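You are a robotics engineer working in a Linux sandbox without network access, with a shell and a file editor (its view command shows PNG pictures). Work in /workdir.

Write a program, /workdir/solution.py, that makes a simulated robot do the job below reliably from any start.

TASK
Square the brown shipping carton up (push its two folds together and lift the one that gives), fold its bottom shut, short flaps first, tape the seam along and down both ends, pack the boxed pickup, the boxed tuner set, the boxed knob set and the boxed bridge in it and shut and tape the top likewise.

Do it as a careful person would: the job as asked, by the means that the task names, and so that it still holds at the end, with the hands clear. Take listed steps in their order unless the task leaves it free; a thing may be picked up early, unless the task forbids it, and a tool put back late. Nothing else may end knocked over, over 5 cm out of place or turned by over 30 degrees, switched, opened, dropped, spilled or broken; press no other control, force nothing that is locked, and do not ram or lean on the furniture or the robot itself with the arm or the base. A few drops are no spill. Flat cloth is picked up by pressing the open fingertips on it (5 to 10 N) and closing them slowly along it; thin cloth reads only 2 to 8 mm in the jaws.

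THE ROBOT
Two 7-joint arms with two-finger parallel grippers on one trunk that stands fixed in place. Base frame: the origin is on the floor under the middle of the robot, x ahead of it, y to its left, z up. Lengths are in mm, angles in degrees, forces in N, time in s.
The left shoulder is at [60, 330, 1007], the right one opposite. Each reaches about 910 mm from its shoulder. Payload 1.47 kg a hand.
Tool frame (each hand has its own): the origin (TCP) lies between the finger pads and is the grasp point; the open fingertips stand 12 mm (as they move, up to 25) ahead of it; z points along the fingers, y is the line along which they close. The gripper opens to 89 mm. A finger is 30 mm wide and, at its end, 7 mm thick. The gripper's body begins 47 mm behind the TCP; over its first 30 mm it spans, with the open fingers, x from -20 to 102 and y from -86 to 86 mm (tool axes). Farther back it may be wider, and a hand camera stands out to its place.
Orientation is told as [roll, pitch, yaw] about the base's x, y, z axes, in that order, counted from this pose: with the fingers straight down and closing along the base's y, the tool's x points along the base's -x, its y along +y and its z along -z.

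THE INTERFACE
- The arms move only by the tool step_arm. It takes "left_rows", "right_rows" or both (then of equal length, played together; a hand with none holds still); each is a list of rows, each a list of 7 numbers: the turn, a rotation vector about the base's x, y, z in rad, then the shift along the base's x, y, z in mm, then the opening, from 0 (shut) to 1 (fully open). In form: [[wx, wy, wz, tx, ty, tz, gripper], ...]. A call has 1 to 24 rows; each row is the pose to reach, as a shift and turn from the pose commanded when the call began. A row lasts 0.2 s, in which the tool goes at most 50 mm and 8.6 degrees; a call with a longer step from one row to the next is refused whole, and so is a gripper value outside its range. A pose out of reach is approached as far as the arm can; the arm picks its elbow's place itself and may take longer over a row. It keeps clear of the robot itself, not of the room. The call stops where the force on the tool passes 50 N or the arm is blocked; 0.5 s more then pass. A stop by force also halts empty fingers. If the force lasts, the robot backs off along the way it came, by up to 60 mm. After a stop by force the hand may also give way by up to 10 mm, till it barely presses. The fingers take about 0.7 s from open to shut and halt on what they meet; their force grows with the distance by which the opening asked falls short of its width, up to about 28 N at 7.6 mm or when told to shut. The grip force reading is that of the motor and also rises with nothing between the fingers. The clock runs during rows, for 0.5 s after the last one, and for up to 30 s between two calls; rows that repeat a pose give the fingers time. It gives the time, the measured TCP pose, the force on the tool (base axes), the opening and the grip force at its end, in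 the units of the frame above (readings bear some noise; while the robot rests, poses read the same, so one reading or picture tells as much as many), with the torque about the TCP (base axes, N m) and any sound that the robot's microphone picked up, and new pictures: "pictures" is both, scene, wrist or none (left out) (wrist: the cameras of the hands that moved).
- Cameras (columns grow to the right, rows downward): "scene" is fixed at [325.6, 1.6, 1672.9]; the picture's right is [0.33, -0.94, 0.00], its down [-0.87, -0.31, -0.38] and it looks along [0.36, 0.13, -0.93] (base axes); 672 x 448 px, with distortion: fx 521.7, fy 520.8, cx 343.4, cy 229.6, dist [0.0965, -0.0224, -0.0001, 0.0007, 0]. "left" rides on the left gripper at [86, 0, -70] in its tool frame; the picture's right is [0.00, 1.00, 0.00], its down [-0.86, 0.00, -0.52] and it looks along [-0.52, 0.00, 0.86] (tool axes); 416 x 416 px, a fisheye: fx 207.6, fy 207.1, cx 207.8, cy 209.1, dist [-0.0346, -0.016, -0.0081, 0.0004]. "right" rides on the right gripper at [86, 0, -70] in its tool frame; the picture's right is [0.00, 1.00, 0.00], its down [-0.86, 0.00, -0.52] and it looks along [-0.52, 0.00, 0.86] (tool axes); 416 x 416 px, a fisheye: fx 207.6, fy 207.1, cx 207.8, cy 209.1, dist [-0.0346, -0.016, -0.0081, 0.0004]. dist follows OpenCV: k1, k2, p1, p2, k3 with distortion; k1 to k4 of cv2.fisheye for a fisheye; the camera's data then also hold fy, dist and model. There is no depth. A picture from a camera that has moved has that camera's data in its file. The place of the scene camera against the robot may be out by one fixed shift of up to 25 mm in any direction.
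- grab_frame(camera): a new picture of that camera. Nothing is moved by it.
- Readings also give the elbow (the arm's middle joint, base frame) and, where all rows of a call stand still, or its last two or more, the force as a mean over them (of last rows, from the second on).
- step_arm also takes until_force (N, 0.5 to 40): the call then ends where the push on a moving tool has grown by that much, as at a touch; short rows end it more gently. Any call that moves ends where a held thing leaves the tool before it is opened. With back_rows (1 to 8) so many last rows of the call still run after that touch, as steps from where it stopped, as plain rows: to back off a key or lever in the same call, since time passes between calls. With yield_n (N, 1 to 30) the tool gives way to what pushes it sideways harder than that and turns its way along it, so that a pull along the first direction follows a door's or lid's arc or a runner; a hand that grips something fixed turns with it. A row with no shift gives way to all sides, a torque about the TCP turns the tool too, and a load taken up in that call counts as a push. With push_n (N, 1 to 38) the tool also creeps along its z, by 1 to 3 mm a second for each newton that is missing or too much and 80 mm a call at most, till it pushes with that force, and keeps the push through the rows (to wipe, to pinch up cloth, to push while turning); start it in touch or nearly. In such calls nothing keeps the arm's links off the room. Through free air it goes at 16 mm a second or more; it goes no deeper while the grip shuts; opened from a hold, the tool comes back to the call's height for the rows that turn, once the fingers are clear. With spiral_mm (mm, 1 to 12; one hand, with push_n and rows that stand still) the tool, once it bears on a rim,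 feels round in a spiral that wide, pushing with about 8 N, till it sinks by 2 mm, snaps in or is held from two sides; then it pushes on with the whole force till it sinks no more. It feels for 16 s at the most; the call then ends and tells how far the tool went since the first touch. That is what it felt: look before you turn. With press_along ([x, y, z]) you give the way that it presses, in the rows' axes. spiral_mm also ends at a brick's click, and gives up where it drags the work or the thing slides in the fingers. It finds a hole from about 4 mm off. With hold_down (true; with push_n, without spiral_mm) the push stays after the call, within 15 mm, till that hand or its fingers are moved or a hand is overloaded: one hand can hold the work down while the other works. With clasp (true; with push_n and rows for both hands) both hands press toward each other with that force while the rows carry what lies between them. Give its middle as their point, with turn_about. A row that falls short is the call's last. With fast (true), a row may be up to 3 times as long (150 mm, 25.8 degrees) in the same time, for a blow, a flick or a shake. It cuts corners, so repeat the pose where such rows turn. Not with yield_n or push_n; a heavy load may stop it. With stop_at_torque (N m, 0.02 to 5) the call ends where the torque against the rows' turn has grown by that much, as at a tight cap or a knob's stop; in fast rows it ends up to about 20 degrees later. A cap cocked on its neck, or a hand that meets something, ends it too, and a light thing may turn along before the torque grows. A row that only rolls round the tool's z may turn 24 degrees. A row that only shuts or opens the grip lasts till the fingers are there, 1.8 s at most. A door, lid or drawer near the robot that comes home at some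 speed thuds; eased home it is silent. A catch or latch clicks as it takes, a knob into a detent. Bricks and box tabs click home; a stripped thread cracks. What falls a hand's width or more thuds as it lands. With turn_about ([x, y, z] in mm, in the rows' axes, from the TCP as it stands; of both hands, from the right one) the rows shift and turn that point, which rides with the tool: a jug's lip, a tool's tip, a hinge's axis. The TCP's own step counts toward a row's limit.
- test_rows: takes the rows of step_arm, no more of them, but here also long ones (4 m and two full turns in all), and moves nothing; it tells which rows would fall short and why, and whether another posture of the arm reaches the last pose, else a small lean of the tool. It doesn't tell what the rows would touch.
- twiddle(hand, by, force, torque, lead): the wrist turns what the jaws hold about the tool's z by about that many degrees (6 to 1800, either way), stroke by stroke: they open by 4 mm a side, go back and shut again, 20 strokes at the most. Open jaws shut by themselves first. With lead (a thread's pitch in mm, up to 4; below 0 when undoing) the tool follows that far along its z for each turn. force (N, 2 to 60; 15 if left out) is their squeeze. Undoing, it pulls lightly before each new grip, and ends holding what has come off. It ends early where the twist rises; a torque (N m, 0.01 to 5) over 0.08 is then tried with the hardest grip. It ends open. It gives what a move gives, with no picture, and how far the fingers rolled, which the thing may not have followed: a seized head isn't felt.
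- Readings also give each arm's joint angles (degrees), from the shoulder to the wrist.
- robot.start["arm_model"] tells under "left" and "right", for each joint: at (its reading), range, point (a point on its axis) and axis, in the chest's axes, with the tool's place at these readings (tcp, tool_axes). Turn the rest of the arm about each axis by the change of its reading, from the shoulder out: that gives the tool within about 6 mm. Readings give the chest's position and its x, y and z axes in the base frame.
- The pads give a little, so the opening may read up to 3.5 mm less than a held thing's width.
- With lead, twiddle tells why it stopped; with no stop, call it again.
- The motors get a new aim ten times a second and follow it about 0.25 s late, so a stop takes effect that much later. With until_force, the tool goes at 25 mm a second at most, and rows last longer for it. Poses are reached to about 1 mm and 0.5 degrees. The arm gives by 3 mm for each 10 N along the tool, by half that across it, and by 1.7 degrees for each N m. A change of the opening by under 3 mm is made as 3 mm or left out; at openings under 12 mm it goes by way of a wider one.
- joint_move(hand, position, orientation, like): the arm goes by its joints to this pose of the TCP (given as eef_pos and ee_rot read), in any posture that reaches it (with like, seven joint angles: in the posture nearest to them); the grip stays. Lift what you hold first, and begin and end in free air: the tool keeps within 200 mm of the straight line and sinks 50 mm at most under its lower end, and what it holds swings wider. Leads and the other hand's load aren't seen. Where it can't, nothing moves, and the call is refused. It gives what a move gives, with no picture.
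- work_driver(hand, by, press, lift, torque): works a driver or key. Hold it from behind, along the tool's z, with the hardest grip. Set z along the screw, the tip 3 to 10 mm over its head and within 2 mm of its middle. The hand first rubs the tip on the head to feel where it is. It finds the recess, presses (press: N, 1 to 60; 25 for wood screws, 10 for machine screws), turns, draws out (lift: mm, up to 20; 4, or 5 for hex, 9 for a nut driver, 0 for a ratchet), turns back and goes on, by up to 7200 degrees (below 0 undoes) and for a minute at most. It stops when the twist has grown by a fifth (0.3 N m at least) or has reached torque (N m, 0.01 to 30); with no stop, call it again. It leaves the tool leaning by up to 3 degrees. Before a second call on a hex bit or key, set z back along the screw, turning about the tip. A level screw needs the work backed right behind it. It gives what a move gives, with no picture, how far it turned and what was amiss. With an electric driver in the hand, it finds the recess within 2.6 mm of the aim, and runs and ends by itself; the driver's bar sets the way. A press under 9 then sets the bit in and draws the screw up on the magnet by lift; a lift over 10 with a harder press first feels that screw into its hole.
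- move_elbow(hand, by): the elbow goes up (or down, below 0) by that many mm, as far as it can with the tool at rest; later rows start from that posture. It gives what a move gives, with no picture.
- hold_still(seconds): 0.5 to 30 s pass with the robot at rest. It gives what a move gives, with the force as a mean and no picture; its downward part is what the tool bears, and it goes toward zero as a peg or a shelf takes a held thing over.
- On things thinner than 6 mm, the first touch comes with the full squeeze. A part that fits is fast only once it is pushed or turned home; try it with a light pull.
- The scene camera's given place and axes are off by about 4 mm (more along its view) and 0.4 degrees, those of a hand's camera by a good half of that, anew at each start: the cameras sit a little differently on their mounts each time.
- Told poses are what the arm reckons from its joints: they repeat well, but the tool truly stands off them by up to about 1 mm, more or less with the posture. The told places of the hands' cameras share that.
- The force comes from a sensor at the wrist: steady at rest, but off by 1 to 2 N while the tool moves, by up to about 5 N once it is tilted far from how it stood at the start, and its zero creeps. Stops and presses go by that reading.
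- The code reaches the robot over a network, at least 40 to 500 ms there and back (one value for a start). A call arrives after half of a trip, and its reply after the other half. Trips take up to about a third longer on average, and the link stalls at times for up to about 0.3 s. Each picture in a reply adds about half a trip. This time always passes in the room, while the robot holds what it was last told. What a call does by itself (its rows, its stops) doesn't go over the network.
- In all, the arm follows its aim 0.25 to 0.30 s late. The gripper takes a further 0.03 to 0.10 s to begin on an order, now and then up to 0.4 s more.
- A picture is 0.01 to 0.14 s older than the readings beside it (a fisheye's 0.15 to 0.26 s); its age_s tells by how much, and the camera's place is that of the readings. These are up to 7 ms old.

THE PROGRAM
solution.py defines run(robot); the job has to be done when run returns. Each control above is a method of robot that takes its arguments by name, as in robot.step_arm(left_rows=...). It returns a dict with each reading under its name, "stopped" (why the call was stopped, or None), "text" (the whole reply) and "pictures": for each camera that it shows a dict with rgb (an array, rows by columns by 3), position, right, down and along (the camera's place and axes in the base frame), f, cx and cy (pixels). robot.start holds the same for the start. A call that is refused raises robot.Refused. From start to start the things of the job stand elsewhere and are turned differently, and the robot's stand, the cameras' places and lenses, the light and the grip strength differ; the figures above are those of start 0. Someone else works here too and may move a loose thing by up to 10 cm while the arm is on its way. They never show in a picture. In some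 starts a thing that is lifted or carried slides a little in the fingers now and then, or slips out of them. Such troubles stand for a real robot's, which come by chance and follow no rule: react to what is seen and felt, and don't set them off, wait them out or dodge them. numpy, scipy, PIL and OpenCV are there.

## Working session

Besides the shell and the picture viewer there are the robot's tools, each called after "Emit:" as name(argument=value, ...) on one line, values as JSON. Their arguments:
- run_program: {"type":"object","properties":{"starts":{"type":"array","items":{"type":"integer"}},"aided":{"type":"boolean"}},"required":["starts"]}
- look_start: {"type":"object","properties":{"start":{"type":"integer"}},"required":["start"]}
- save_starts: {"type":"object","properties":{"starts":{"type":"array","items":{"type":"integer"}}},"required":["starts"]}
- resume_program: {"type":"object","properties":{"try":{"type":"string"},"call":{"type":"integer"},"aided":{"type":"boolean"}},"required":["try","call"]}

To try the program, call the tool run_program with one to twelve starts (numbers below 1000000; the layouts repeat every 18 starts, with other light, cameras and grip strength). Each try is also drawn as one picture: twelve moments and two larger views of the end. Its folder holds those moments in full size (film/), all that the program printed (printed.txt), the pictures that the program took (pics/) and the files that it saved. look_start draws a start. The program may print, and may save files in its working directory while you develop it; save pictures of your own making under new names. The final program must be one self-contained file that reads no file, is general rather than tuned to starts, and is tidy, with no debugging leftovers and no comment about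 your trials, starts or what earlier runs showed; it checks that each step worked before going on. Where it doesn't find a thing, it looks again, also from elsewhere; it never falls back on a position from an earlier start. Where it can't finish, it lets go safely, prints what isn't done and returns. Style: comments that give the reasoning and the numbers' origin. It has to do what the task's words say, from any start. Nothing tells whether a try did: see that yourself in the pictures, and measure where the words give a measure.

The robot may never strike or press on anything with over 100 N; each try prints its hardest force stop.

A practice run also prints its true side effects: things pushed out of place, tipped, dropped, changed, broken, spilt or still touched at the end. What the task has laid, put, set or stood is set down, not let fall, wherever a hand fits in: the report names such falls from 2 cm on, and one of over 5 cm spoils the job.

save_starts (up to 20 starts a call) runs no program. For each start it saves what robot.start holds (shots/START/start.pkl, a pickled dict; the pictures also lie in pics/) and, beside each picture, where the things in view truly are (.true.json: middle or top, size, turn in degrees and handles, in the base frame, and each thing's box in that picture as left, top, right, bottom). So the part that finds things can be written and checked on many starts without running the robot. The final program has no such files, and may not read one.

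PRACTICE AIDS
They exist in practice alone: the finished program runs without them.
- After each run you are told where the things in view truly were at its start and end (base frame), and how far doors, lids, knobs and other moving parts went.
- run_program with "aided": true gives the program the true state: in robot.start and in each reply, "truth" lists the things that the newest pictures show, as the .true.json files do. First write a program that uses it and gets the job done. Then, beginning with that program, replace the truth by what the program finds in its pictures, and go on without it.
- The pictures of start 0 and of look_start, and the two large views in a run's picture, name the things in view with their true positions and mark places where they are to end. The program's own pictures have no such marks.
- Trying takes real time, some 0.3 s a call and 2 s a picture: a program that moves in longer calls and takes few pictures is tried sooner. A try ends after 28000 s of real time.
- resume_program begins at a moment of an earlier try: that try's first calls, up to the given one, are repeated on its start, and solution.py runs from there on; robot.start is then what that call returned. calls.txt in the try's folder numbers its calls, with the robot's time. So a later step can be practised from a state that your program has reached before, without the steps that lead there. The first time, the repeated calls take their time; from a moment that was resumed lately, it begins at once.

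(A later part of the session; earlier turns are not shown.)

```bash
cd /workdir && sed -n 300,574p src/p3_steps.py
```

```text
# The gun is heavy, rolls when it falls and lives by the table's edge, so
# it is carried low: with its roller 12 mm over the highest box.
LOW = TABLE + 36 + 12 + ROLLER_RADIUS


def gun_pose(roller, e, pitch):
    """The pose of a gun that stands on edge with its roller's middle at `roller`."""
    x = cos(pitch) * e - sin(pitch) * Z
    R = axes(np.cross(Z, e), x)
    return Pose(roller - R @ ROLLER, R)


def gun_grasp(place):
    return Pose(place.c + 2 * Z, leaning(place.e), 0.55)


class Gun:
    """The tape gun, from when the right hand takes it until it is put back."""

    def __init__(self, arms, eyes):
        self.arms, self.eyes = arms, eyes
        self.home = None        # where it was first found
        self.seat = None        # its pose in the tool frame; None while it is only shifted
        self.carton = None      # what it is working on

    def move(self, poses, **speed):
        """Move the gun, rather than the hand, through the poses."""
        turns = [pose.R @ self.seat.R.T for pose in poses]
        self.arms.move(right=[Pose(pose.p - R @ self.seat.p, R) for pose, R in zip(poses, turns)], **speed)

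    def check_seat(self, most=math.inf):
        """See how it now sits in the jaws; its roller may have strayed by `most` mm."""
        # The roll is out of the camera's sight only if the grip is near the handle's end.
        self.seat = self.eyes.gun_seat(self.seat) or Pose(85 * X, np.eye(3))
        if norm(self.seat.p + self.seat.R @ ROLLER - ROLLER) > most:
            raise Trouble('the gun has slid in the jaws')

    @staticmethod
    def rolling_up(place):
        """From lying to upright. Lifted flat, its weight would swing it down in the
        jaws, so it is first rolled up on the table over the rim of its roller."""
        pivot = place.at(0, -ROLLER[1] - ROLLER_RADIUS, -GUN_HALF - 2)
        rolled = [Pose(pivot + turn(place.e, a) @ (place.c - pivot), turn(place.e, a) @ leaning(place.e))
                  for a in (0, 5, 15, 25, 35, 45, 55, 70)]
        return rolled[:-1] + [Pose(rolled[-2].p + 30 * Z, rolled[-1].R), gun_pose(place.raised(LOW).at(105, -10), place.e, 40)]

    def grasp(self, pose):
        arms = self.arms
        if arms.move(mm=5, until=6, right=pose):
            raise Trouble('the fingers came down on the gun')
        arms.grip('right', 0.0)
        if abs(arms.width('right') - 2 * HANDLE_HALF + 2) > 3:
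            arms.grip('right', pose.grip)
            raise Trouble("the jaws did not find the gun's handle")
        arms.holding['right'] = 'gun'
        self.seat = self.carton = None

    def release(self):
        self.arms.holding['right'] = None
        self.arms.grip('right', 0.55)
        self.arms.move(right=shifted(self.arms.aim['right'], 120 * Z))

    def take(self, place):
        self.grasp(gun_grasp(place))
        self.seat = Pose(2 * Z, np.eye(3))
        self.move(self.rolling_up(place)[1:], mm=25, degrees=5)

    def put_back(self):
        if self.carton:
            self.lift_off()
        way = self.rolling_up(self.home)[::-1]
        self.move(way[:1], mm=30, degrees=6)
        self.check_seat()
        self.move(way[1:], mm=20, degrees=5)
        self.release()

    def lift_off(self):
        """From anywhere along the strip: off the carton, and down at its right."""
        hand, carton = self.arms.aim['right'], self.carton
        gun = Pose(hand.p + hand.R @ self.seat.p, hand.R @ self.seat.R)
        along, _, up = (gun.p + gun.R @ ROLLER - carton.c) @ carton.R
        gun = shifted(gun, 18 * np.sign(along) * (abs(along) > HALF_LONG - 10) * carton.e)
        self.move([gun], mm=6)
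        if along > HALF_LONG - 10:
            way = [shifted(gun, max(0, LOW - carton.c[2] - up) * Z), gun_pose(carton.raised(LOW).at(150, -150), carton.e, 75)]
        else:
            way = [shifted(gun, max(0, LID + 32 - up) * Z), gun_pose(carton.at(0, -130, LID + 32), carton.e, 45),
                   gun_pose(carton.raised(LOW).at(40, -155), carton.e, 45)]
        self.move(way, mm=30, degrees=6)
        self.carton = None

    def relay(self, grasp, start, goal):
        """Take the lying gun just over the table from one place to another, round the side that the wrist allows."""
        def pose(share, turned, up):
            R = turn(Z, share * turned)
            return Pose(start.towards(goal, share).at(z=up) + R @ (grasp.p - start.c), R @ grasp.R)

        def heading(pose):
            return twist('right', pose) + bearing(from_shoulder('right', pose.p))

        self.grasp(grasp)
        turned = heading(pose(1, goal.yaw - start.yaw, 0)) - heading(grasp)
        self.arms.move(mm=15, degrees=4, right=[pose(k / 8, turned, 10) for k in range(9)] + [pose(1, turned, 0)])
        self.release()

    def tape(self, carton):
        """One strip: up the far wall, along the seam, down the near wall, cut."""
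        arms, e = self.arms, carton.e
        error = np.zeros(3)     # what the roller felt: where the carton is, against where it was seen

        def roller(along, up, pitch, facing, force):
            """The roller on the carton at (along, up), where its surface is turned by
            `facing` from the far wall's (0) over the top's (90) to the near wall's (180)."""
            normal = cos(facing) * e + sin(facing) * Z
            pose = gun_pose(carton.at(along, 0, up) + ROLLER_RADIUS * normal + error, e, pitch)
            # Arm and grip give at the roller: 1.6 N/mm along the gun and 0.59 across
            # it, and the gun's own weight lowers it by up to 3 mm.
            x, y = pose.R[:, 0], pose.R[:, 1]
            return shifted(pose, -force * (x * (normal @ x) / 1.6 + y * (normal @ y) / 0.59) - 3 * cos(pitch) * y)

        def feel(facing, pitch, force):
            """Press on with this force. On the top that corrects the height, elsewhere the place along the seam."""
            normal = cos(facing) * e + sin(facing) * Z
            across = sin(pitch + facing) ** 2
            gone = press(arms, 'right', normal, force, free, 1 / (across / 0.59 + (1 - across) / 1.6))
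            error[:] -= gone * (Z if facing == 90 else e / cos(facing))
            return abs(gone)

        def behind(aside, height):
            return touching(carton.at(50, aside, top + height), Z, leaning(carton.u, 30), 0.6)

        top, foot = LID, LID - 50
        self.move([gun_pose(carton.raised(LOW).at(150, -150), e, 75), gun_pose(carton.raised(LOW).at(140, -20), e, 95)],
                  mm=30, degrees=6)
        self.carton = carton
        self.check_seat(18)
        self.move([roller(HALF_LONG + 14, foot, FAR_PITCH, 0, 0)], mm=20)
        self.check_seat(18)
        free = arms.force('right')
        # The tape takes from about 3.5 N on, and the held carton slides from about 6.
        self.move([roller(HALF_LONG, foot, FAR_PITCH, 0, 5.2)], mm=4)
        feel(0, FAR_PITCH, 5.2)
        self.move([roller(HALF_LONG, top - 8, 100, 0, 5.2)], mm=8)
        if 'rip' not in arms.heard:
            raise Trouble('no tape came off the roll')
        self.move([roller(HALF_LONG, top - 2, 100, 0, 5)]
                  + [roller(HALF_LONG - 1, top, 100 - f / 3, f, 5 + f / 60) for f in range(15, 91, 15)]
                  + [roller(35, top, 64, 90, 6.5)], mm=8, degrees=4)
        self.check_seat(45)
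        feel(90, 64, 6.5)
        # The tape now holds the flaps. The left hand makes way for the gun and then
        # holds the carton behind it, on the seam, so that the roller can't turn it.
        held = arms.aim['left']
        arms.move(left=[shifted(held, 40 * Z + 20 * carton.u), shifted(held, 50 * Z + 110 * carton.u), behind(130, 50)])
        self.move([roller(-30, top, 52, 90, 6), roller(-90, top, 42, 90, 5.5)], mm=10, degrees=4)
        arms.move(left=[behind(8, 30), behind(8, 12)])
        unloaded = arms.force('left')
        arms.move(mm=5, left=behind(8, -6))
        press(arms, 'left', Z, 15, unloaded, 2.5)
        feel(90, 42, 5.5)
        # Pushed up, the roller gives way towards the top, so under load it would hang on
        # the near edge. It goes round ever more lightly, and presses on again just below.
        self.move([roller(1 - HALF_LONG, top, 45 - facing / 18, facing, force)
                   for facing, force in ((90, 5), (105, 4), (120, 3), (135, 2), (150, 1), (165, 0))]
                  + [roller(-HALF_LONG - 3, top - 5, NEAR_PITCH, 180, 0)], mm=5, degrees=4)
        for _ in range(3):      # again, if the roller was found off the wall at the foot
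            self.move([roller(-HALF_LONG, top - 7, NEAR_PITCH, 180, 5)], mm=6)
            feel(180, NEAR_PITCH, 5)
            self.move([roller(-HALF_LONG, foot, NEAR_PITCH, 180, 5)], mm=6)
            if feel(180, NEAR_PITCH, 5) < 3:
                break
        for pitch in (48, 55, 60, 65):
            self.move([roller(-HALF_LONG, foot, pitch, 180, 5)], degrees=3)
            if 'snap' in arms.heard:
                break
        else:
            raise Trouble('the blade did not cut the tape')
        self.lift_off()
        arms.move(left=behind(60, 80))


# ------------------------------------------------------------------ the boxes

GRIP_DEPTH = 15     # the knuckles of a hand that sets a box on the floor are then level with the hinges
HAND_BACK = 60      # a box's end sticks out this far behind the fingers, just beyond the hand's back
INSIDE_LONG = HALF_LONG - BOARD
CEILING = UPRIGHT + SHORT_RISE - BOARD / 2      # the underside of the shut short flaps
CARRY_HEIGHT = 1000.0


def slide_box(arms, hand, first, last):
    """Press on a box's top and take it along."""
    free = arms.force(hand)
    arms.move(mm=5, **{hand: shifted(first, -2 * Z)})
    press(arms, hand, Z, 6, free, 2.2)
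    arms.move(mm=12, **{hand: shifted(arms.aim[hand], last.p - first.p)})
    arms.move(**{hand: [shifted(last, 20 * Z), over(hand, last)]})


def over(hand, pose, height=CARRY_HEIGHT):
    return within_reach(hand, shifted(pose, (height - pose.p[2]) * Z))


def grasp_box(arms, hand, box, grasp):
    wide = box.size[1]
    if arms.move(mm=5, until=5, **{hand: grasp}):
        raise Trouble('the fingers came down on the ' + box.name)
    arms.grip(hand, (wide - 5.5) / JAWS)        # about 20 N, which spares the thin card
    if abs(arms.width(hand) - wide) > 3.5:
        arms.grip(hand, grasp.grip)
        raise Trouble('the jaws did not find the ' + box.name)
    arms.holding[hand] = box.name
    lifted = Pose(grasp.p, grasp.R)
    arms.move(mm=25, **{hand: [shifted(lifted, 60 * Z), over(hand, lifted)]})


def return_box(arms, hand, grasp):
    """Set a held box down where it was taken."""
    held = Pose(grasp.p, grasp.R)
    arms.move(**{hand: over(hand, arms.aim[hand])})
    arms.move(**{hand: arms.swing(hand, over(hand, held)) + [shifted(held, 40 * Z)]})
    arms.move(mm=5, until=5, **{hand: shifted(held, -3 * Z)})
    arms.holding[hand] = None
    arms.grip(hand, grasp.grip)


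def stack_pose(carton, size, end, level, gap):
    """The hand's pose that sets a box on `level`, `gap` from the wall at that end.

    The camera is over the carton's middle. Between the rigid walls the knuckles
    let the jaws open to 54 mm, and to 57 with the hand 14 degrees askew, which
    the 52 mm pickup needs to come free.
    """
    _, wide, high = size
    skew = 14 if wide > 51 else 0
    point = carton.at(end * (INSIDE_LONG - gap - HAND_BACK * cos(skew) - wide / 2 * sin(skew)))
    point[2] = level + high - GRIP_DEPTH
    R = leaning(turn(Z, skew) @ (-end * carton.e))
    return Pose(tips(point, R, wide / JAWS).p, R)


def entry_pose(seat, level):
    """Over the seat, with the box 12 mm above the open flaps."""
    return shifted(seat, (UPRIGHT + LONG_RISE + LONG_FLAP + 12 - level) * Z)


def set_box(arms, hand, box, carton, end, level, slack):
    """Lower the box until it is borne, at most `slack` over `level`, and let go.

    Tells on what level it rests, or None if it met something higher up and is still held.
    """
    wide = box.size[1]
    clear = stack_pose(carton, box.size, end, level, 14)
    # The two lower boxes leave 10 mm between them only if each lies against its end
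    # wall. So each is moved up to the wall, which at worst pushes the carton a little.
    seat = stack_pose(carton, box.size, end, level, -2 if level < FLOOR + 10 else 5)
    arms.move(mm=20, **{hand: entry_pose(clear, level)})
    if not arms.move(mm=8, until=6, **{hand: shifted(clear, max(FLOOR + 50 - level, 15) * Z)}):
        arms.move(mm=5, **{hand: shifted(seat, max(FLOOR + 46 - level, 12) * Z)})
        arms.move(mm=5, until=6, **{hand: shifted(seat, -12 * Z)})
    short = arms.pose(hand).p[2] - seat.p[2]
    if short > slack:
        arms.move(mm=15, **{hand: entry_pose(arms.aim[hand], level + short)})
        return None
    arms.holding[hand] = None
    arms.grip(hand, (wide + 3.3) / JAWS)
    arms.move(mm=8, **{hand: shifted(arms.aim[hand], 24 * Z)})
    # Once the fingers are over the box they shut, which draws the knuckles in from the flaps.
    arms.grip(hand, min(0.3, (wide - 8) / JAWS))
    if arms.width(hand) > wide - 5:
        arms.holding[hand] = box.name
        raise Trouble('the %s came up with the fingers' % box.name)
    arms.move(mm=20, **{hand: [shifted(arms.aim[hand], -14 * end * carton.e + 20 * Z), over(hand, clear)]})
    # Up to 14 mm come from the box sitting lower in the jaws, not from what it rests on.
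    return level + short * (short > 14)
```

```bash
cd /workdir && cat src/p4_run.py
```

```text
# ------------------------------------------------------------------ the job

# Places (x, y of the left hand, lean ahead) from which the two cameras together see the whole bench.
VIEWPOINTS = (520, 200, 0), (600, 150, 25), (560, 420, 25), (430, 300, 0)


def viewpoint(x, y, lean):
    return lambda side: Pose(np.array([x, y * side, 1060.0]), turn(Y, -lean) @ leaning(side * Y), 1.0)


def end_view(carton, end, hand):
    """A pose from which a camera sees the tape on an end wall."""
    out = HANDS[hand] * carton.u
    if end > 0:
        return within_reach(hand, Pose(carton.at(125, 0, LID + 60) + 70 * out, leaning(out + carton.e), 1.0))
    return Pose(carton.at(-195, 0, LID + 65), turn(carton.u, -25) @ leaning(out + 0.1 * carton.e), 1.0)


class Job:
    """The steps in their order. Each is checked by sight, and tried again if it has not worked."""

    def __init__(self, robot):
        self.arms = Arms(robot)
        self.eyes = Eyes(robot, self.arms)
        self.gun = Gun(self.arms, self.eyes)
        self.bench, self.unseen = None, []
        self.flat = self.site = self.carton = None      # where the carton lies, where it is to stand, where it stands
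        self.flaps, self.views = OPEN, []               # the last look at the standing carton
        self.levels = {1: FLOOR, -1: FLOOR}             # the top of the stack at each end
        self.grasp = self.seat = None                   # where the box in work was taken, and where it was left
        self.strips = 0                                 # strips laid on this seam without trouble
        self.retrying = False                           # whether the step in work has been tried before

    def steps(self):
        """(what, how, check) of each step."""
        def shutting(end):
            return [('fold the short %s flaps' % end, self.fold_short, partial(self.creased, ('far', 'near'), 36)),
                    ('fold the long %s flaps' % end, self.fold_long, partial(self.creased, ('left', 'right'), 28)),
                    ('tape the %s' % end, self.tape, self.taped),
                    ('put the gun back', self.restore_gun, self.gun_at_home)]

        return [('square the carton up', self.square, self.stands), *shutting('bottom'),
                ('turn the carton over', self.turn_over, self.upright),
                *(('pack the ' + name, partial(self.pack, name), partial(self.packed, name)) for name in BOXES),
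                *shutting('top')]

    def achieve(self, what, how, check):
        def attempt(action):
            try:
                return action()
            except Trouble as trouble:
                print('Trying to %s: %s.' % (what, trouble))
                self.let_go()
                self.survey()
                return False

        for tries in range(8):
            self.retrying = tries > 0
            attempt(how)
            if attempt(check):
                return
        raise Trouble('eight tries to %s failed' % what)

    def let_go(self):
        """Set down whatever is held, and take both hands up."""
        arms = self.arms
        for _ in range(3):
            try:
                if arms.clasping:
                    arms.clasping = False
                    lowest = min(hand_outline(pose)[:, 2].min() for pose in arms.aim.values())
                    arms.move(mm=5, until=5, **{h: shifted(pose, min(0, TABLE + 3 - lowest) * Z) for h, pose in arms.aim.items()})
                    apart = 25 * unit((arms.aim['left'].p - arms.aim['right'].p) * (1, 1, 0))
                    arms.move(mm=6, **{h: shifted(arms.aim[h], side * apart) for h, side in HANDS.items()})
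                if arms.holding['right'] == 'gun':
                    self.gun.put_back() if self.gun.seat else self.gun.release()
                for hand in HANDS:
                    if arms.holding[hand]:
                        return_box(arms, hand, self.grasp)
                arms.move(mm=8, **{h: shifted(pose, -25 * pose.R[:, 2]) for h, pose in arms.aim.items() if pose.p[2] < 1000})
                self.rise()
                return
            except Trouble as trouble:
                print('Letting go: %s.' % trouble)

    # Looking

    def rise(self):
        height = (self.carton.c[2] if self.carton else ON_FLAPS) + LONG_RISE + LONG_FLAP + 40
        self.arms.move(**{h: over(h, pose, height) for h, pose in self.arms.aim.items() if pose.p[2] < height - 1})

    def travel(self, pose):
        """Both hands go up over the flaps, and on to `pose(side)`."""
        self.rise()
        try:
            self.arms.move(**{h: self.arms.swing(h, pose(side)) for h, side in HANDS.items()})
        except FellShort:       # a joint is at its limit, and only another posture gets there
            for hand, side in HANDS.items():
                self.arms.joint_move(hand, pose(side))
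            self.arms.both(pose)
        for hand in HANDS:
            self.arms.elbow_up(hand)

    def wake(self):
        first = viewpoint(*VIEWPOINTS[0])
        for hand, side in HANDS.items():
            self.arms.joint_move(hand, first(side))
        self.arms.both(first)
        for hand in HANDS:
            self.eyes.calibrate(hand)
        self.survey()
        self.need(*self.unseen)
        self.gun.home = self.bench.gun

    def survey(self):
        """Find all that lies on the bench, from one viewpoint after another as long as something is missing."""
        views = []
        standing = [self.carton.corners(HALF_LONG, HALF_WIDE, LONG_RISE + LONG_FLAP)] if self.carton else []
        self.unseen = ['gun', *(self.bench.boxes if self.bench else BOXES), *(() if self.carton else ['carton'])]
        for point in VIEWPOINTS:
            self.travel(viewpoint(*point))
            views += self.eyes.views(standing)
            self.bench = self.bench or find_bench(views)
            if self.bench:
                # Glare in one view spoils its blend with the others, so the newest two are also tried alone.
                # A doubtful match counts only once all the views are in.
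                for some, least in ((views[-2:], 0.65), (views, 0.6 if point is VIEWPOINTS[-1] else 0.65)):
                    self.unseen = [name for name in self.unseen if not self.spot(name, some, self.bench.area, least)]
                self.unseen += self.bench.mistaken(self.unseen)
            if not self.unseen:
                return

    def spot(self, name, views, area, least=0.65):
        """Look for a thing in an area, and note and tell where it is seen. `least` is the score asked of a box."""
        bench = self.bench
        if name == 'carton':
            seen = find_flat(views, area, self.flat)
            self.flat = seen or self.flat
        elif name == 'gun':
            seen = find_gun(views, area, bench.gun)
            bench.gun = seen or bench.gun
        else:
            seen = find_box(views, area, name, bench.gun, bench.boxes[name], bool(self.grasp), least)
            bench.boxes[name] = seen or bench.boxes[name]
        return seen

    def need(self, *names):
        missing = [name for name in names if name in self.unseen]
        if missing:
            raise Trouble('not to be seen: ' + ', '.join(missing))

    def approach(self, name, last, radius, **stops):
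        """Go down to a thing, looking at each stop, since someone may move it. Tells just where it is."""
        for poses in zip(*stops.values()):
            self.arms.move(**dict(zip(stops, poses)))
            # From close up the hand's shade dulls the edges, but a match counts only at the thing's last place.
            seen = self.spot(name, [self.eyes.view(hand) for hand in stops], around(last, radius), 0.5)
            if not seen or seen.off(last) > 12:
                raise Trouble('the %s is no longer where it was' % name)
        return seen

    def look(self, *states):
        """Look at the standing carton from both sides, or else from above; its flaps may be in these states."""
        last = self.carton
        for pose in (lambda side: Pose(last.at(0, 100 * side, 215), leaning(side * last.u, 25), 1.0),
                     viewpoint(*VIEWPOINTS[0])):
            self.travel(pose)
            if self.see(self.eyes.views(), *states):
                return
        raise Trouble('the carton is not to be seen as it should stand')

    def see(self, views, *states):
        found = find_carton(views, self.carton, states)
        if found:
            (self.carton, self.flaps), self.views = found, views
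        return bool(found)

    def bends(self, names):
        return [flap_angle(self.views, self.carton, self.flaps, name) for name in names]

    # The carton

    def square(self):
        arms, self.site = self.arms, None
        for _ in range(5):
            self.need('carton')
            mirror = 1 if self.flat.e[0] > 0 else -1
            flat = Place(*self.flat.c, wrap(self.flat.yaw, 180))
            site = self.bench.taping_place(ON_FLAPS)
            goal = self.bench.squaring_place(flat, mirror, site)
            stop = on_top if goal.off(flat) > 1 else beside_fold
            seen = self.approach('carton', self.flat, 300, **{h: [on_top(flat, side, 85)] for h, side in HANDS.items()})
            flat = Place(*seen.c, wrap(seen.yaw, 180))
            arms.both(lambda side: [stop(flat, side, 85), stop(flat, side, 22)])
            if stop is beside_fold:
                self.site = site
                square_up(arms, flat, mirror, site)
                return
            slide_flat(arms, flat, goal)
            self.survey()
        raise Trouble('it does not slide to where the fingers have room')

    def stands(self):
        if not self.site:
            return False
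        self.carton = self.site
        try:
            self.look(OPEN)
        except Trouble:
            self.carton = None
            raise
        return True

    def fold_short(self):
        if self.carton.c[2] < ON_FLAPS - 1:
            self.shift(self.bench.taping_place(UPRIGHT, self.carton))
        self.look(OPEN, HALF_FOLDED)
        # Over a stack, a flap can go past flat only until its edge comes down on the box.
        deepest = {end: min(125, 94 + math.degrees(math.asin(min(1, (CEILING - level) / SHORT_FLAP))))
                   for end, level in self.levels.items()}
        fold_short_flaps(self.arms, self.carton, deepest)

    def fold_long(self):
        self.strips = 0
        fold_long_flaps(self.arms, self.carton, self.bends(('left', 'right')) if self.retrying else (0, 0))

    def creased(self, names, least):
        self.look(OPEN, HALF_FOLDED, FOLDED)
        return min(self.bends(names)) > least

    def turn_over(self):
        self.look(SHUT)
        turn_over(self.arms, self.carton, self.site)
        self.carton = self.site.raised(UPRIGHT)

    def upright(self):
        if self.carton.c[2] > UPRIGHT + 1:
            return False
        self.look(OPEN)
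        return True

    def shift(self, goal):
        if goal is not self.carton:
            self.look(OPEN)
            slide_carton(self.arms, self.carton, goal)
            self.carton = goal
            self.look(OPEN)

    # The tape

    def ready_gun(self):
        """A gun that has fallen is first laid as the hand needs it."""
        for _ in range(3):
            self.need('gun')
            if self.bench.gun_is_ready(self.carton):
                return
            arms, way = self.arms, self.bench.way_to_gun(self.carton)
            if not way:
                break
            grasp, goal = way
            self.rise()
            self.park('left')
            arms.move(right=arms.swing('right', over('right', grasp, max(CARRY_HEIGHT, arms.aim['right'].p[2]))))
            arms.elbow_up('right')
            arms.move(mm=25, right=[shifted(grasp, -k * grasp.R[:, 2]) for k in (90, 50)])
            self.gun.relay(grasp, self.bench.gun, goal)
            self.survey()
        raise Trouble('the gun lies where the hand cannot take it')

    def fetch_gun(self):
        arms, place = self.arms, self.bench.gun
        above = Pose(place.at(30, 0, 150), leaning(place.e), 0.55)
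        arms.move(right=[Pose(above.p + 100 * Z, leaning(place.e - place.u), 0.55), above])
        arms.elbow_up('right')
        place = self.approach('gun', place, 240, right=[above, shifted(gun_grasp(place), 65 * Z)])
        arms.move(right=shifted(gun_grasp(place), 50 * Z))
        self.gun.take(place)

    def return_gun(self):
        self.gun.put_back()
        if not self.spot('gun', [self.eyes.view('right')], around(self.gun.home, 240)):
            raise Trouble('the gun is not where it was laid')

    def gun_at_home(self):
        gun, home = self.bench.gun, self.gun.home
        return 'gun' not in self.unseen and max(norm(gun.at(*corner) - home.at(*corner)) for corner in ((-100, 0), (100, 80))) < 30

    def restore_gun(self):
        if not self.gun_at_home():
            self.ready_gun()
            self.fetch_gun()
            self.return_gun()

    def tape(self):
        self.ready_gun()
        self.look(FOLDED, SHUT)
        hold_shut(self.arms, self.carton)
        if not self.see(self.eyes.views(), SHUT):
            raise Trouble('the flaps are not shut under the hand')
        self.fetch_gun()
        self.gun.tape(self.carton)
        self.strips += 1
        self.return_gun()

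    def taped(self):
        self.look(FOLDED, SHUT)
        carton = self.carton
        if self.flaps is not SHUT or not tape_shows(self.views, carton.at(-100, 0, LID), carton.at(100, 0, LID), carton.u):
            return False
        hands = min((dict(zip((1, -1), order)) for order in itertools.permutations(HANDS)),
                    key=lambda hands: sum(strain(hand, end_view(carton, end, hand)) for end, hand in hands.items()))
        self.arms.move(**{hand: self.arms.swing(hand, end_view(carton, end, hand)) for end, hand in hands.items()})
        ends = [tape_shows([self.eyes.view(hand)], *(carton.at(end * HALF_LONG, 0, LID - down) for down in (6, 38)), carton.u)
                for end, hand in hands.items()]
        # In the walls' shade the tape can be too faint to see. Two strips laid by feel will do then.
        return all(ends) or self.strips > 1

    # The boxes

    def park(self, hand):
        """A hand makes room for the other, and keeps the carton in view."""
        side = HANDS[hand]
        pose = Pose(self.carton.at(-60, 230 * side, 230), leaning(side * self.carton.u, 20), 1.0)
        if norm(pose.p - self.arms.aim[hand].p) > 30:
            self.arms.move(**{hand: self.arms.swing(hand, pose)})

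    def fetch(self, name):
        """Grasp a box and lift it, after making room for the hand if need be. Tells which hand has it."""
        arms, bench = self.arms, self.bench
        for _ in range(10):
            self.need(name)
            box, way = bench.boxes[name], bench.way_to(name, self.carton)
            if not way:
                goal = bench.packing_place(name, self.carton)
                if not goal:
                    break
                self.shift(goal)
                continue
            hand, pose, pulled = way
            self.park(OTHER[hand])
            arms.move(**{hand: arms.swing(hand, over(hand, pose))})
            seen = self.approach(name, box, 130, **{hand: [over(hand, pose, TABLE + 150), shifted(pose, 33 * Z)]})
            pose = moved_with(pose, box, seen)
            arms.move(**{hand: shifted(pose, 28 * Z)})
            if not pulled:
                self.grasp = pose
                grasp_box(arms, hand, seen, pose)
                return hand
            slide_box(arms, hand, pose, pulled)
            if not self.spot(name, [self.eyes.view(hand)], around(seen, 290)):
                self.survey()
        raise Trouble('no hand gets at it')

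    def stow(self, hand, box):
        """Set a held box on its own stack or, if something is in the way there, wherever the flaps will shut over it."""
        arms, own = self.arms, BOXES[box.name][1]
        for end, lenient in ((own, False), (own, True), (-own, True)):
            level = self.levels[end]
            arms.move(**{hand: arms.swing(hand, over(hand, stack_pose(self.carton, box.size, end, level, 14)))})
            held = arms.pose(hand)
            load = held.p + np.array(list(itertools.product((-HAND_BACK, 45), (-28, 28), (8, 50)))) @ held.R.T
            if not self.see(self.eyes.views([load]), OPEN):
                raise Trouble('the carton is not to be seen')
            level = set_box(arms, hand, box, self.carton, end, level, CEILING - 4 - level - box.size[2] if lenient else 14)
            if level:
                return end, level
        raise Trouble('something in the carton is in its way')

    def pack(self, name):
        hand = self.fetch(name)
        try:
            self.seat = (hand, *self.stow(hand, self.bench.boxes[name]))
        except Dropped as drop:
            self.survey()
            if name in self.unseen and self.carton.gap(drop.where[None], HALF_LONG, HALF_WIDE) < 30:
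                self.seat = hand, BOXES[name][1], self.levels[BOXES[name][1]]
            raise

    def packed(self, name):
        """The box shows where it was set, or it was last over the carton and is nowhere on the bench."""
        if not self.seat:
            return False
        (hand, end, level), box, self.seat = self.seat, self.bench.boxes[name], None
        views = self.eyes.views()
        self.see(views, OPEN)
        pose = stack_pose(self.carton, box.size, end, level, 2)
        x, y, _ = pose.p + (box.size[0] / 2 - HAND_BACK) * pose.R[:, 0]
        guesses = (box.at_place(Place(x, y, level + box.size[2] / 2, bearing(pose.R[:, 0]) + half)) for half in (0, 180))
        if best_of((fit_box([views[hand == 'right']], guess, 15, 15) for guess in guesses), 0.62):
            self.levels[end] = level + box.size[2]
        else:
            self.survey()
            if name not in self.unseen:
                return False
        self.grasp = None
        del self.bench.boxes[name]
        return True


def run(robot):
    job = Job(robot)
    to_do = job.steps()
    try:
        job.wake()
        while to_do:
            job.achieve(*to_do[0])
            del to_do[0]
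    except Trouble as trouble:
        print('Stopped: %s. Not done: %s.' % (trouble, '; '.join(step[0] for step in to_do)))
    job.let_go()
```

```bash
cd /workdir && cat mv.sh && cat src/p9_dev.py && ls runs | tail -20
```

```text
#!/bin/bash
# mv.sh run t0 t1 [q]
awk -v a=$2 -v b=$3 '$1>=a && $1<=b' /workdir/runs/$1/moves.txt | if [ -z "$4" ]; then sed -E 's/ q [-0-9 ]+/ /g'; else cat; fi | cut -c1-${5:-190}


# ---- dev only: logs against the truth
import json, sys, time as _time
CN = 'brown shipping carton'
_T = {}
def _log(*a): open('dev.txt', 'a').write(' '.join(map(str, a)) + '\n')
def _who():
    f = sys._getframe(2); names = []
    while f:
        if isinstance(f.f_locals.get('self'), Job) and f.f_code.co_name not in ('attempt', 'achieve', '<genexpr>', '<listcomp>', '<setcomp>'): names.append(f.f_code.co_name)
        f = f.f_back
    return '.'.join(names[::-1])
def _picture(self, hand):
    o = self.robot.grab_frame(camera=hand); self.arms.now = {**self.arms.now, **o}; c = o['pictures'][hand]
    tr = o.get('truth') or []
    if isinstance(tr, dict): tr = tr.get('things', [])
    for t in tr: _T[t['name']] = t
    open('views.jsonl', 'a').write(json.dumps(dict(tag=_who(), cam=hand, position=list(map(float, c['position'])), truth=tr,
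        now={k: v for k, v in self.arms.now.items() if k.startswith(('left_', 'right_', 'time'))})) + '\n')
    _T['time'] = self.arms.now['time']
    return c
Eyes.picture = _picture
def _err(a, b, period=360):
    d = (a.c - b.c) @ b.R; return '%+.1f %+.1f %+.1f' % (d[0], d[1], wrap(a.yaw - b.yaw, period))
def _angles():
    return ' '.join(f"{n[22:].replace(' flap','').replace('bottom','B').replace('top','T').replace(' wall','W').replace(' ','')}={t['now']:.0f}"
                    for n, t in sorted(_T.items()) if n.startswith(CN) and 'now' in t and abs(t['now']) >= 1.5 and 'back wall' not in n and 'right wall' not in n)
def _true(kind, r, a):
    T = _T
    if kind == 'find_flat':
        t = T[CN + ' back wall']; v = -unit(t['axis']); c = np.array(t['centre']) + 75 * np.cross(Z, v); t = Place(c[0], c[1], 740, bearing(v))
    if kind == 'find_gun':
        t = T['red tape gun']; t = Place(*(np.array(t['centre']) + turn(Z, t['yaw']) @ (-42, -17, 0))[:2], 769, t['yaw'])
    if kind == 'find_box':
        t = T['boxed ' + a[2]]; t = Place(*t['centre'], t['yaw'])
    if kind == 'find_carton':
        q = T[CN]; yaw = wrap(q['yaw'], 180); P = Place(0, 0, 0, yaw); ins = np.array(T[CN + ' inside']['top']); rc = np.array(q['centre'])
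        c = rc + 76.5 * np.sign((ins - rc) @ P.u) * P.u; t = Place(c[0], c[1], rc[2], yaw)
        return (f"err {_err(r[0], t)}" if r else f'true {t}') + f" z{rc[2]:.0f} tilt{q['tilt']} {_angles()}"
    return f'err {_err(r, t)}' if r else f'true {t}'
_best = best_of; _scores = []
def best_of(fits, least):
    fits = list(fits); _scores[:] = sorted((round(float(s), 2) for _, s in fits), reverse=True)[:3]
    if sys._getframe(1).f_code.co_name == 'packed':
        b = max(fits, key=lambda f: f[1])[0]; t = _T.get('boxed ' + b.name)
        _log('   packed', b.name, _scores, t and (_err(b, Place(*t['centre'], t['yaw']), 180), t['centre'][2], t['tilt']))
    return _best(fits, least)
def _wrap(kind):
    f = globals()[kind]
    def g(*a, **k):
        t0 = _time.process_time(); r = f(*a, **k)
        try: tr = _true(kind, r, a)
        except Exception as e: tr = ''
        shown = (r[0], list(r[1].values())[::2]) if kind == 'find_carton' and r else r
        _log(f"{_T.get('time', 0):.0f} {_who()} {kind[5:] if kind[:4] == 'find' else kind}", a[2] if kind == 'find_box' else a[3] if kind == 'flap_angle' else '', shown, _scores if kind[:4] == 'find' else '', tr, 't%.1f' % (_time.process_time() - t0))
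        return r
    globals()[kind] = g
for _k in ('find_flat', 'find_gun', 'find_box', 'find_carton', 'flap_angle', 'tape_shows'): _wrap(_k)
_seat = Eyes.gun_seat
def _gun_seat(self, last):
    s = _seat(self, last); tr = ''
    if 'red tape gun' in _T:
        t = _T['red tape gun']; p, R = self.arms.pose('right')[:2]
        C = R.T @ (np.array(t['centre']) - p); H = R.T @ (np.array(t['handles'][0]) - p)
        d = math.degrees(math.atan2((C - H)[2], (C - H)[0])); Rg = turn(Y, -d); pg = C - Rg @ (42, C[1], 0)
        tr = f'true {pg.round(1)} {d:.1f} y{C[1]:.1f} roller err ' + (str((s.p + s.R @ ROLLER - pg - Rg @ ROLLER).round(1)) if s else '')
    _log(f"{_T['time']:.0f}   seat", s and s.p.round(1), _scores[:1], tr)
    return s
Eyes.gun_seat = _gun_seat
_send = Arms._send
def _logged(self, rows, until):
    try:
        return _send(self, rows, until)
    finally:
        f = sys._getframe(1)
        while f.f_code.co_name in ('move', 'both', 'grip', 'through', '_restore', '<lambda>', 'press'): f = f.f_back
        o = self.now; j = lambda v, n=0: ' '.join(f'{x:.{n}f}' for x in v)
        s = f"{o['time']:.1f} {f.f_code.co_name}:{f.f_lineno}"
        for h in rows[0]: s += f" |{h[0]} {j(o[h + '_eef_pos'])} F {j(o[h + '_ft_force'], 1)} w{o[h + '_grip_width']:.0f}/{o[h + '_grip_force']:.0f} q {j(o[h + '_joint angles'])}"
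        open('moves.txt', 'a').write(s + ' ' + str(o.get('heard') or '') + ' ' + (o['stopped'] or '')[:75] + '\n')
Arms._send = _logged
_print = print
def print(*a): _print('[%.0f]' % _T.get('time', 0), *a); _log('!!!', *a)
_achieve = Job.achieve
def _ach(self, what, how, check):
    _log('==', what, self.arms.now['time'])
    _achieve(self, what, how, check)
Job.achieve = _ach
059_start140
060_start306
060_start307
060_start308
060_start309
060_start310
060_start311
061_start330
061_start331
061_start332
061_start333
061_start334
061_start335
062_start306
062_start330
062_start334
062_start335
063_start330
064_start335
065_start306
```

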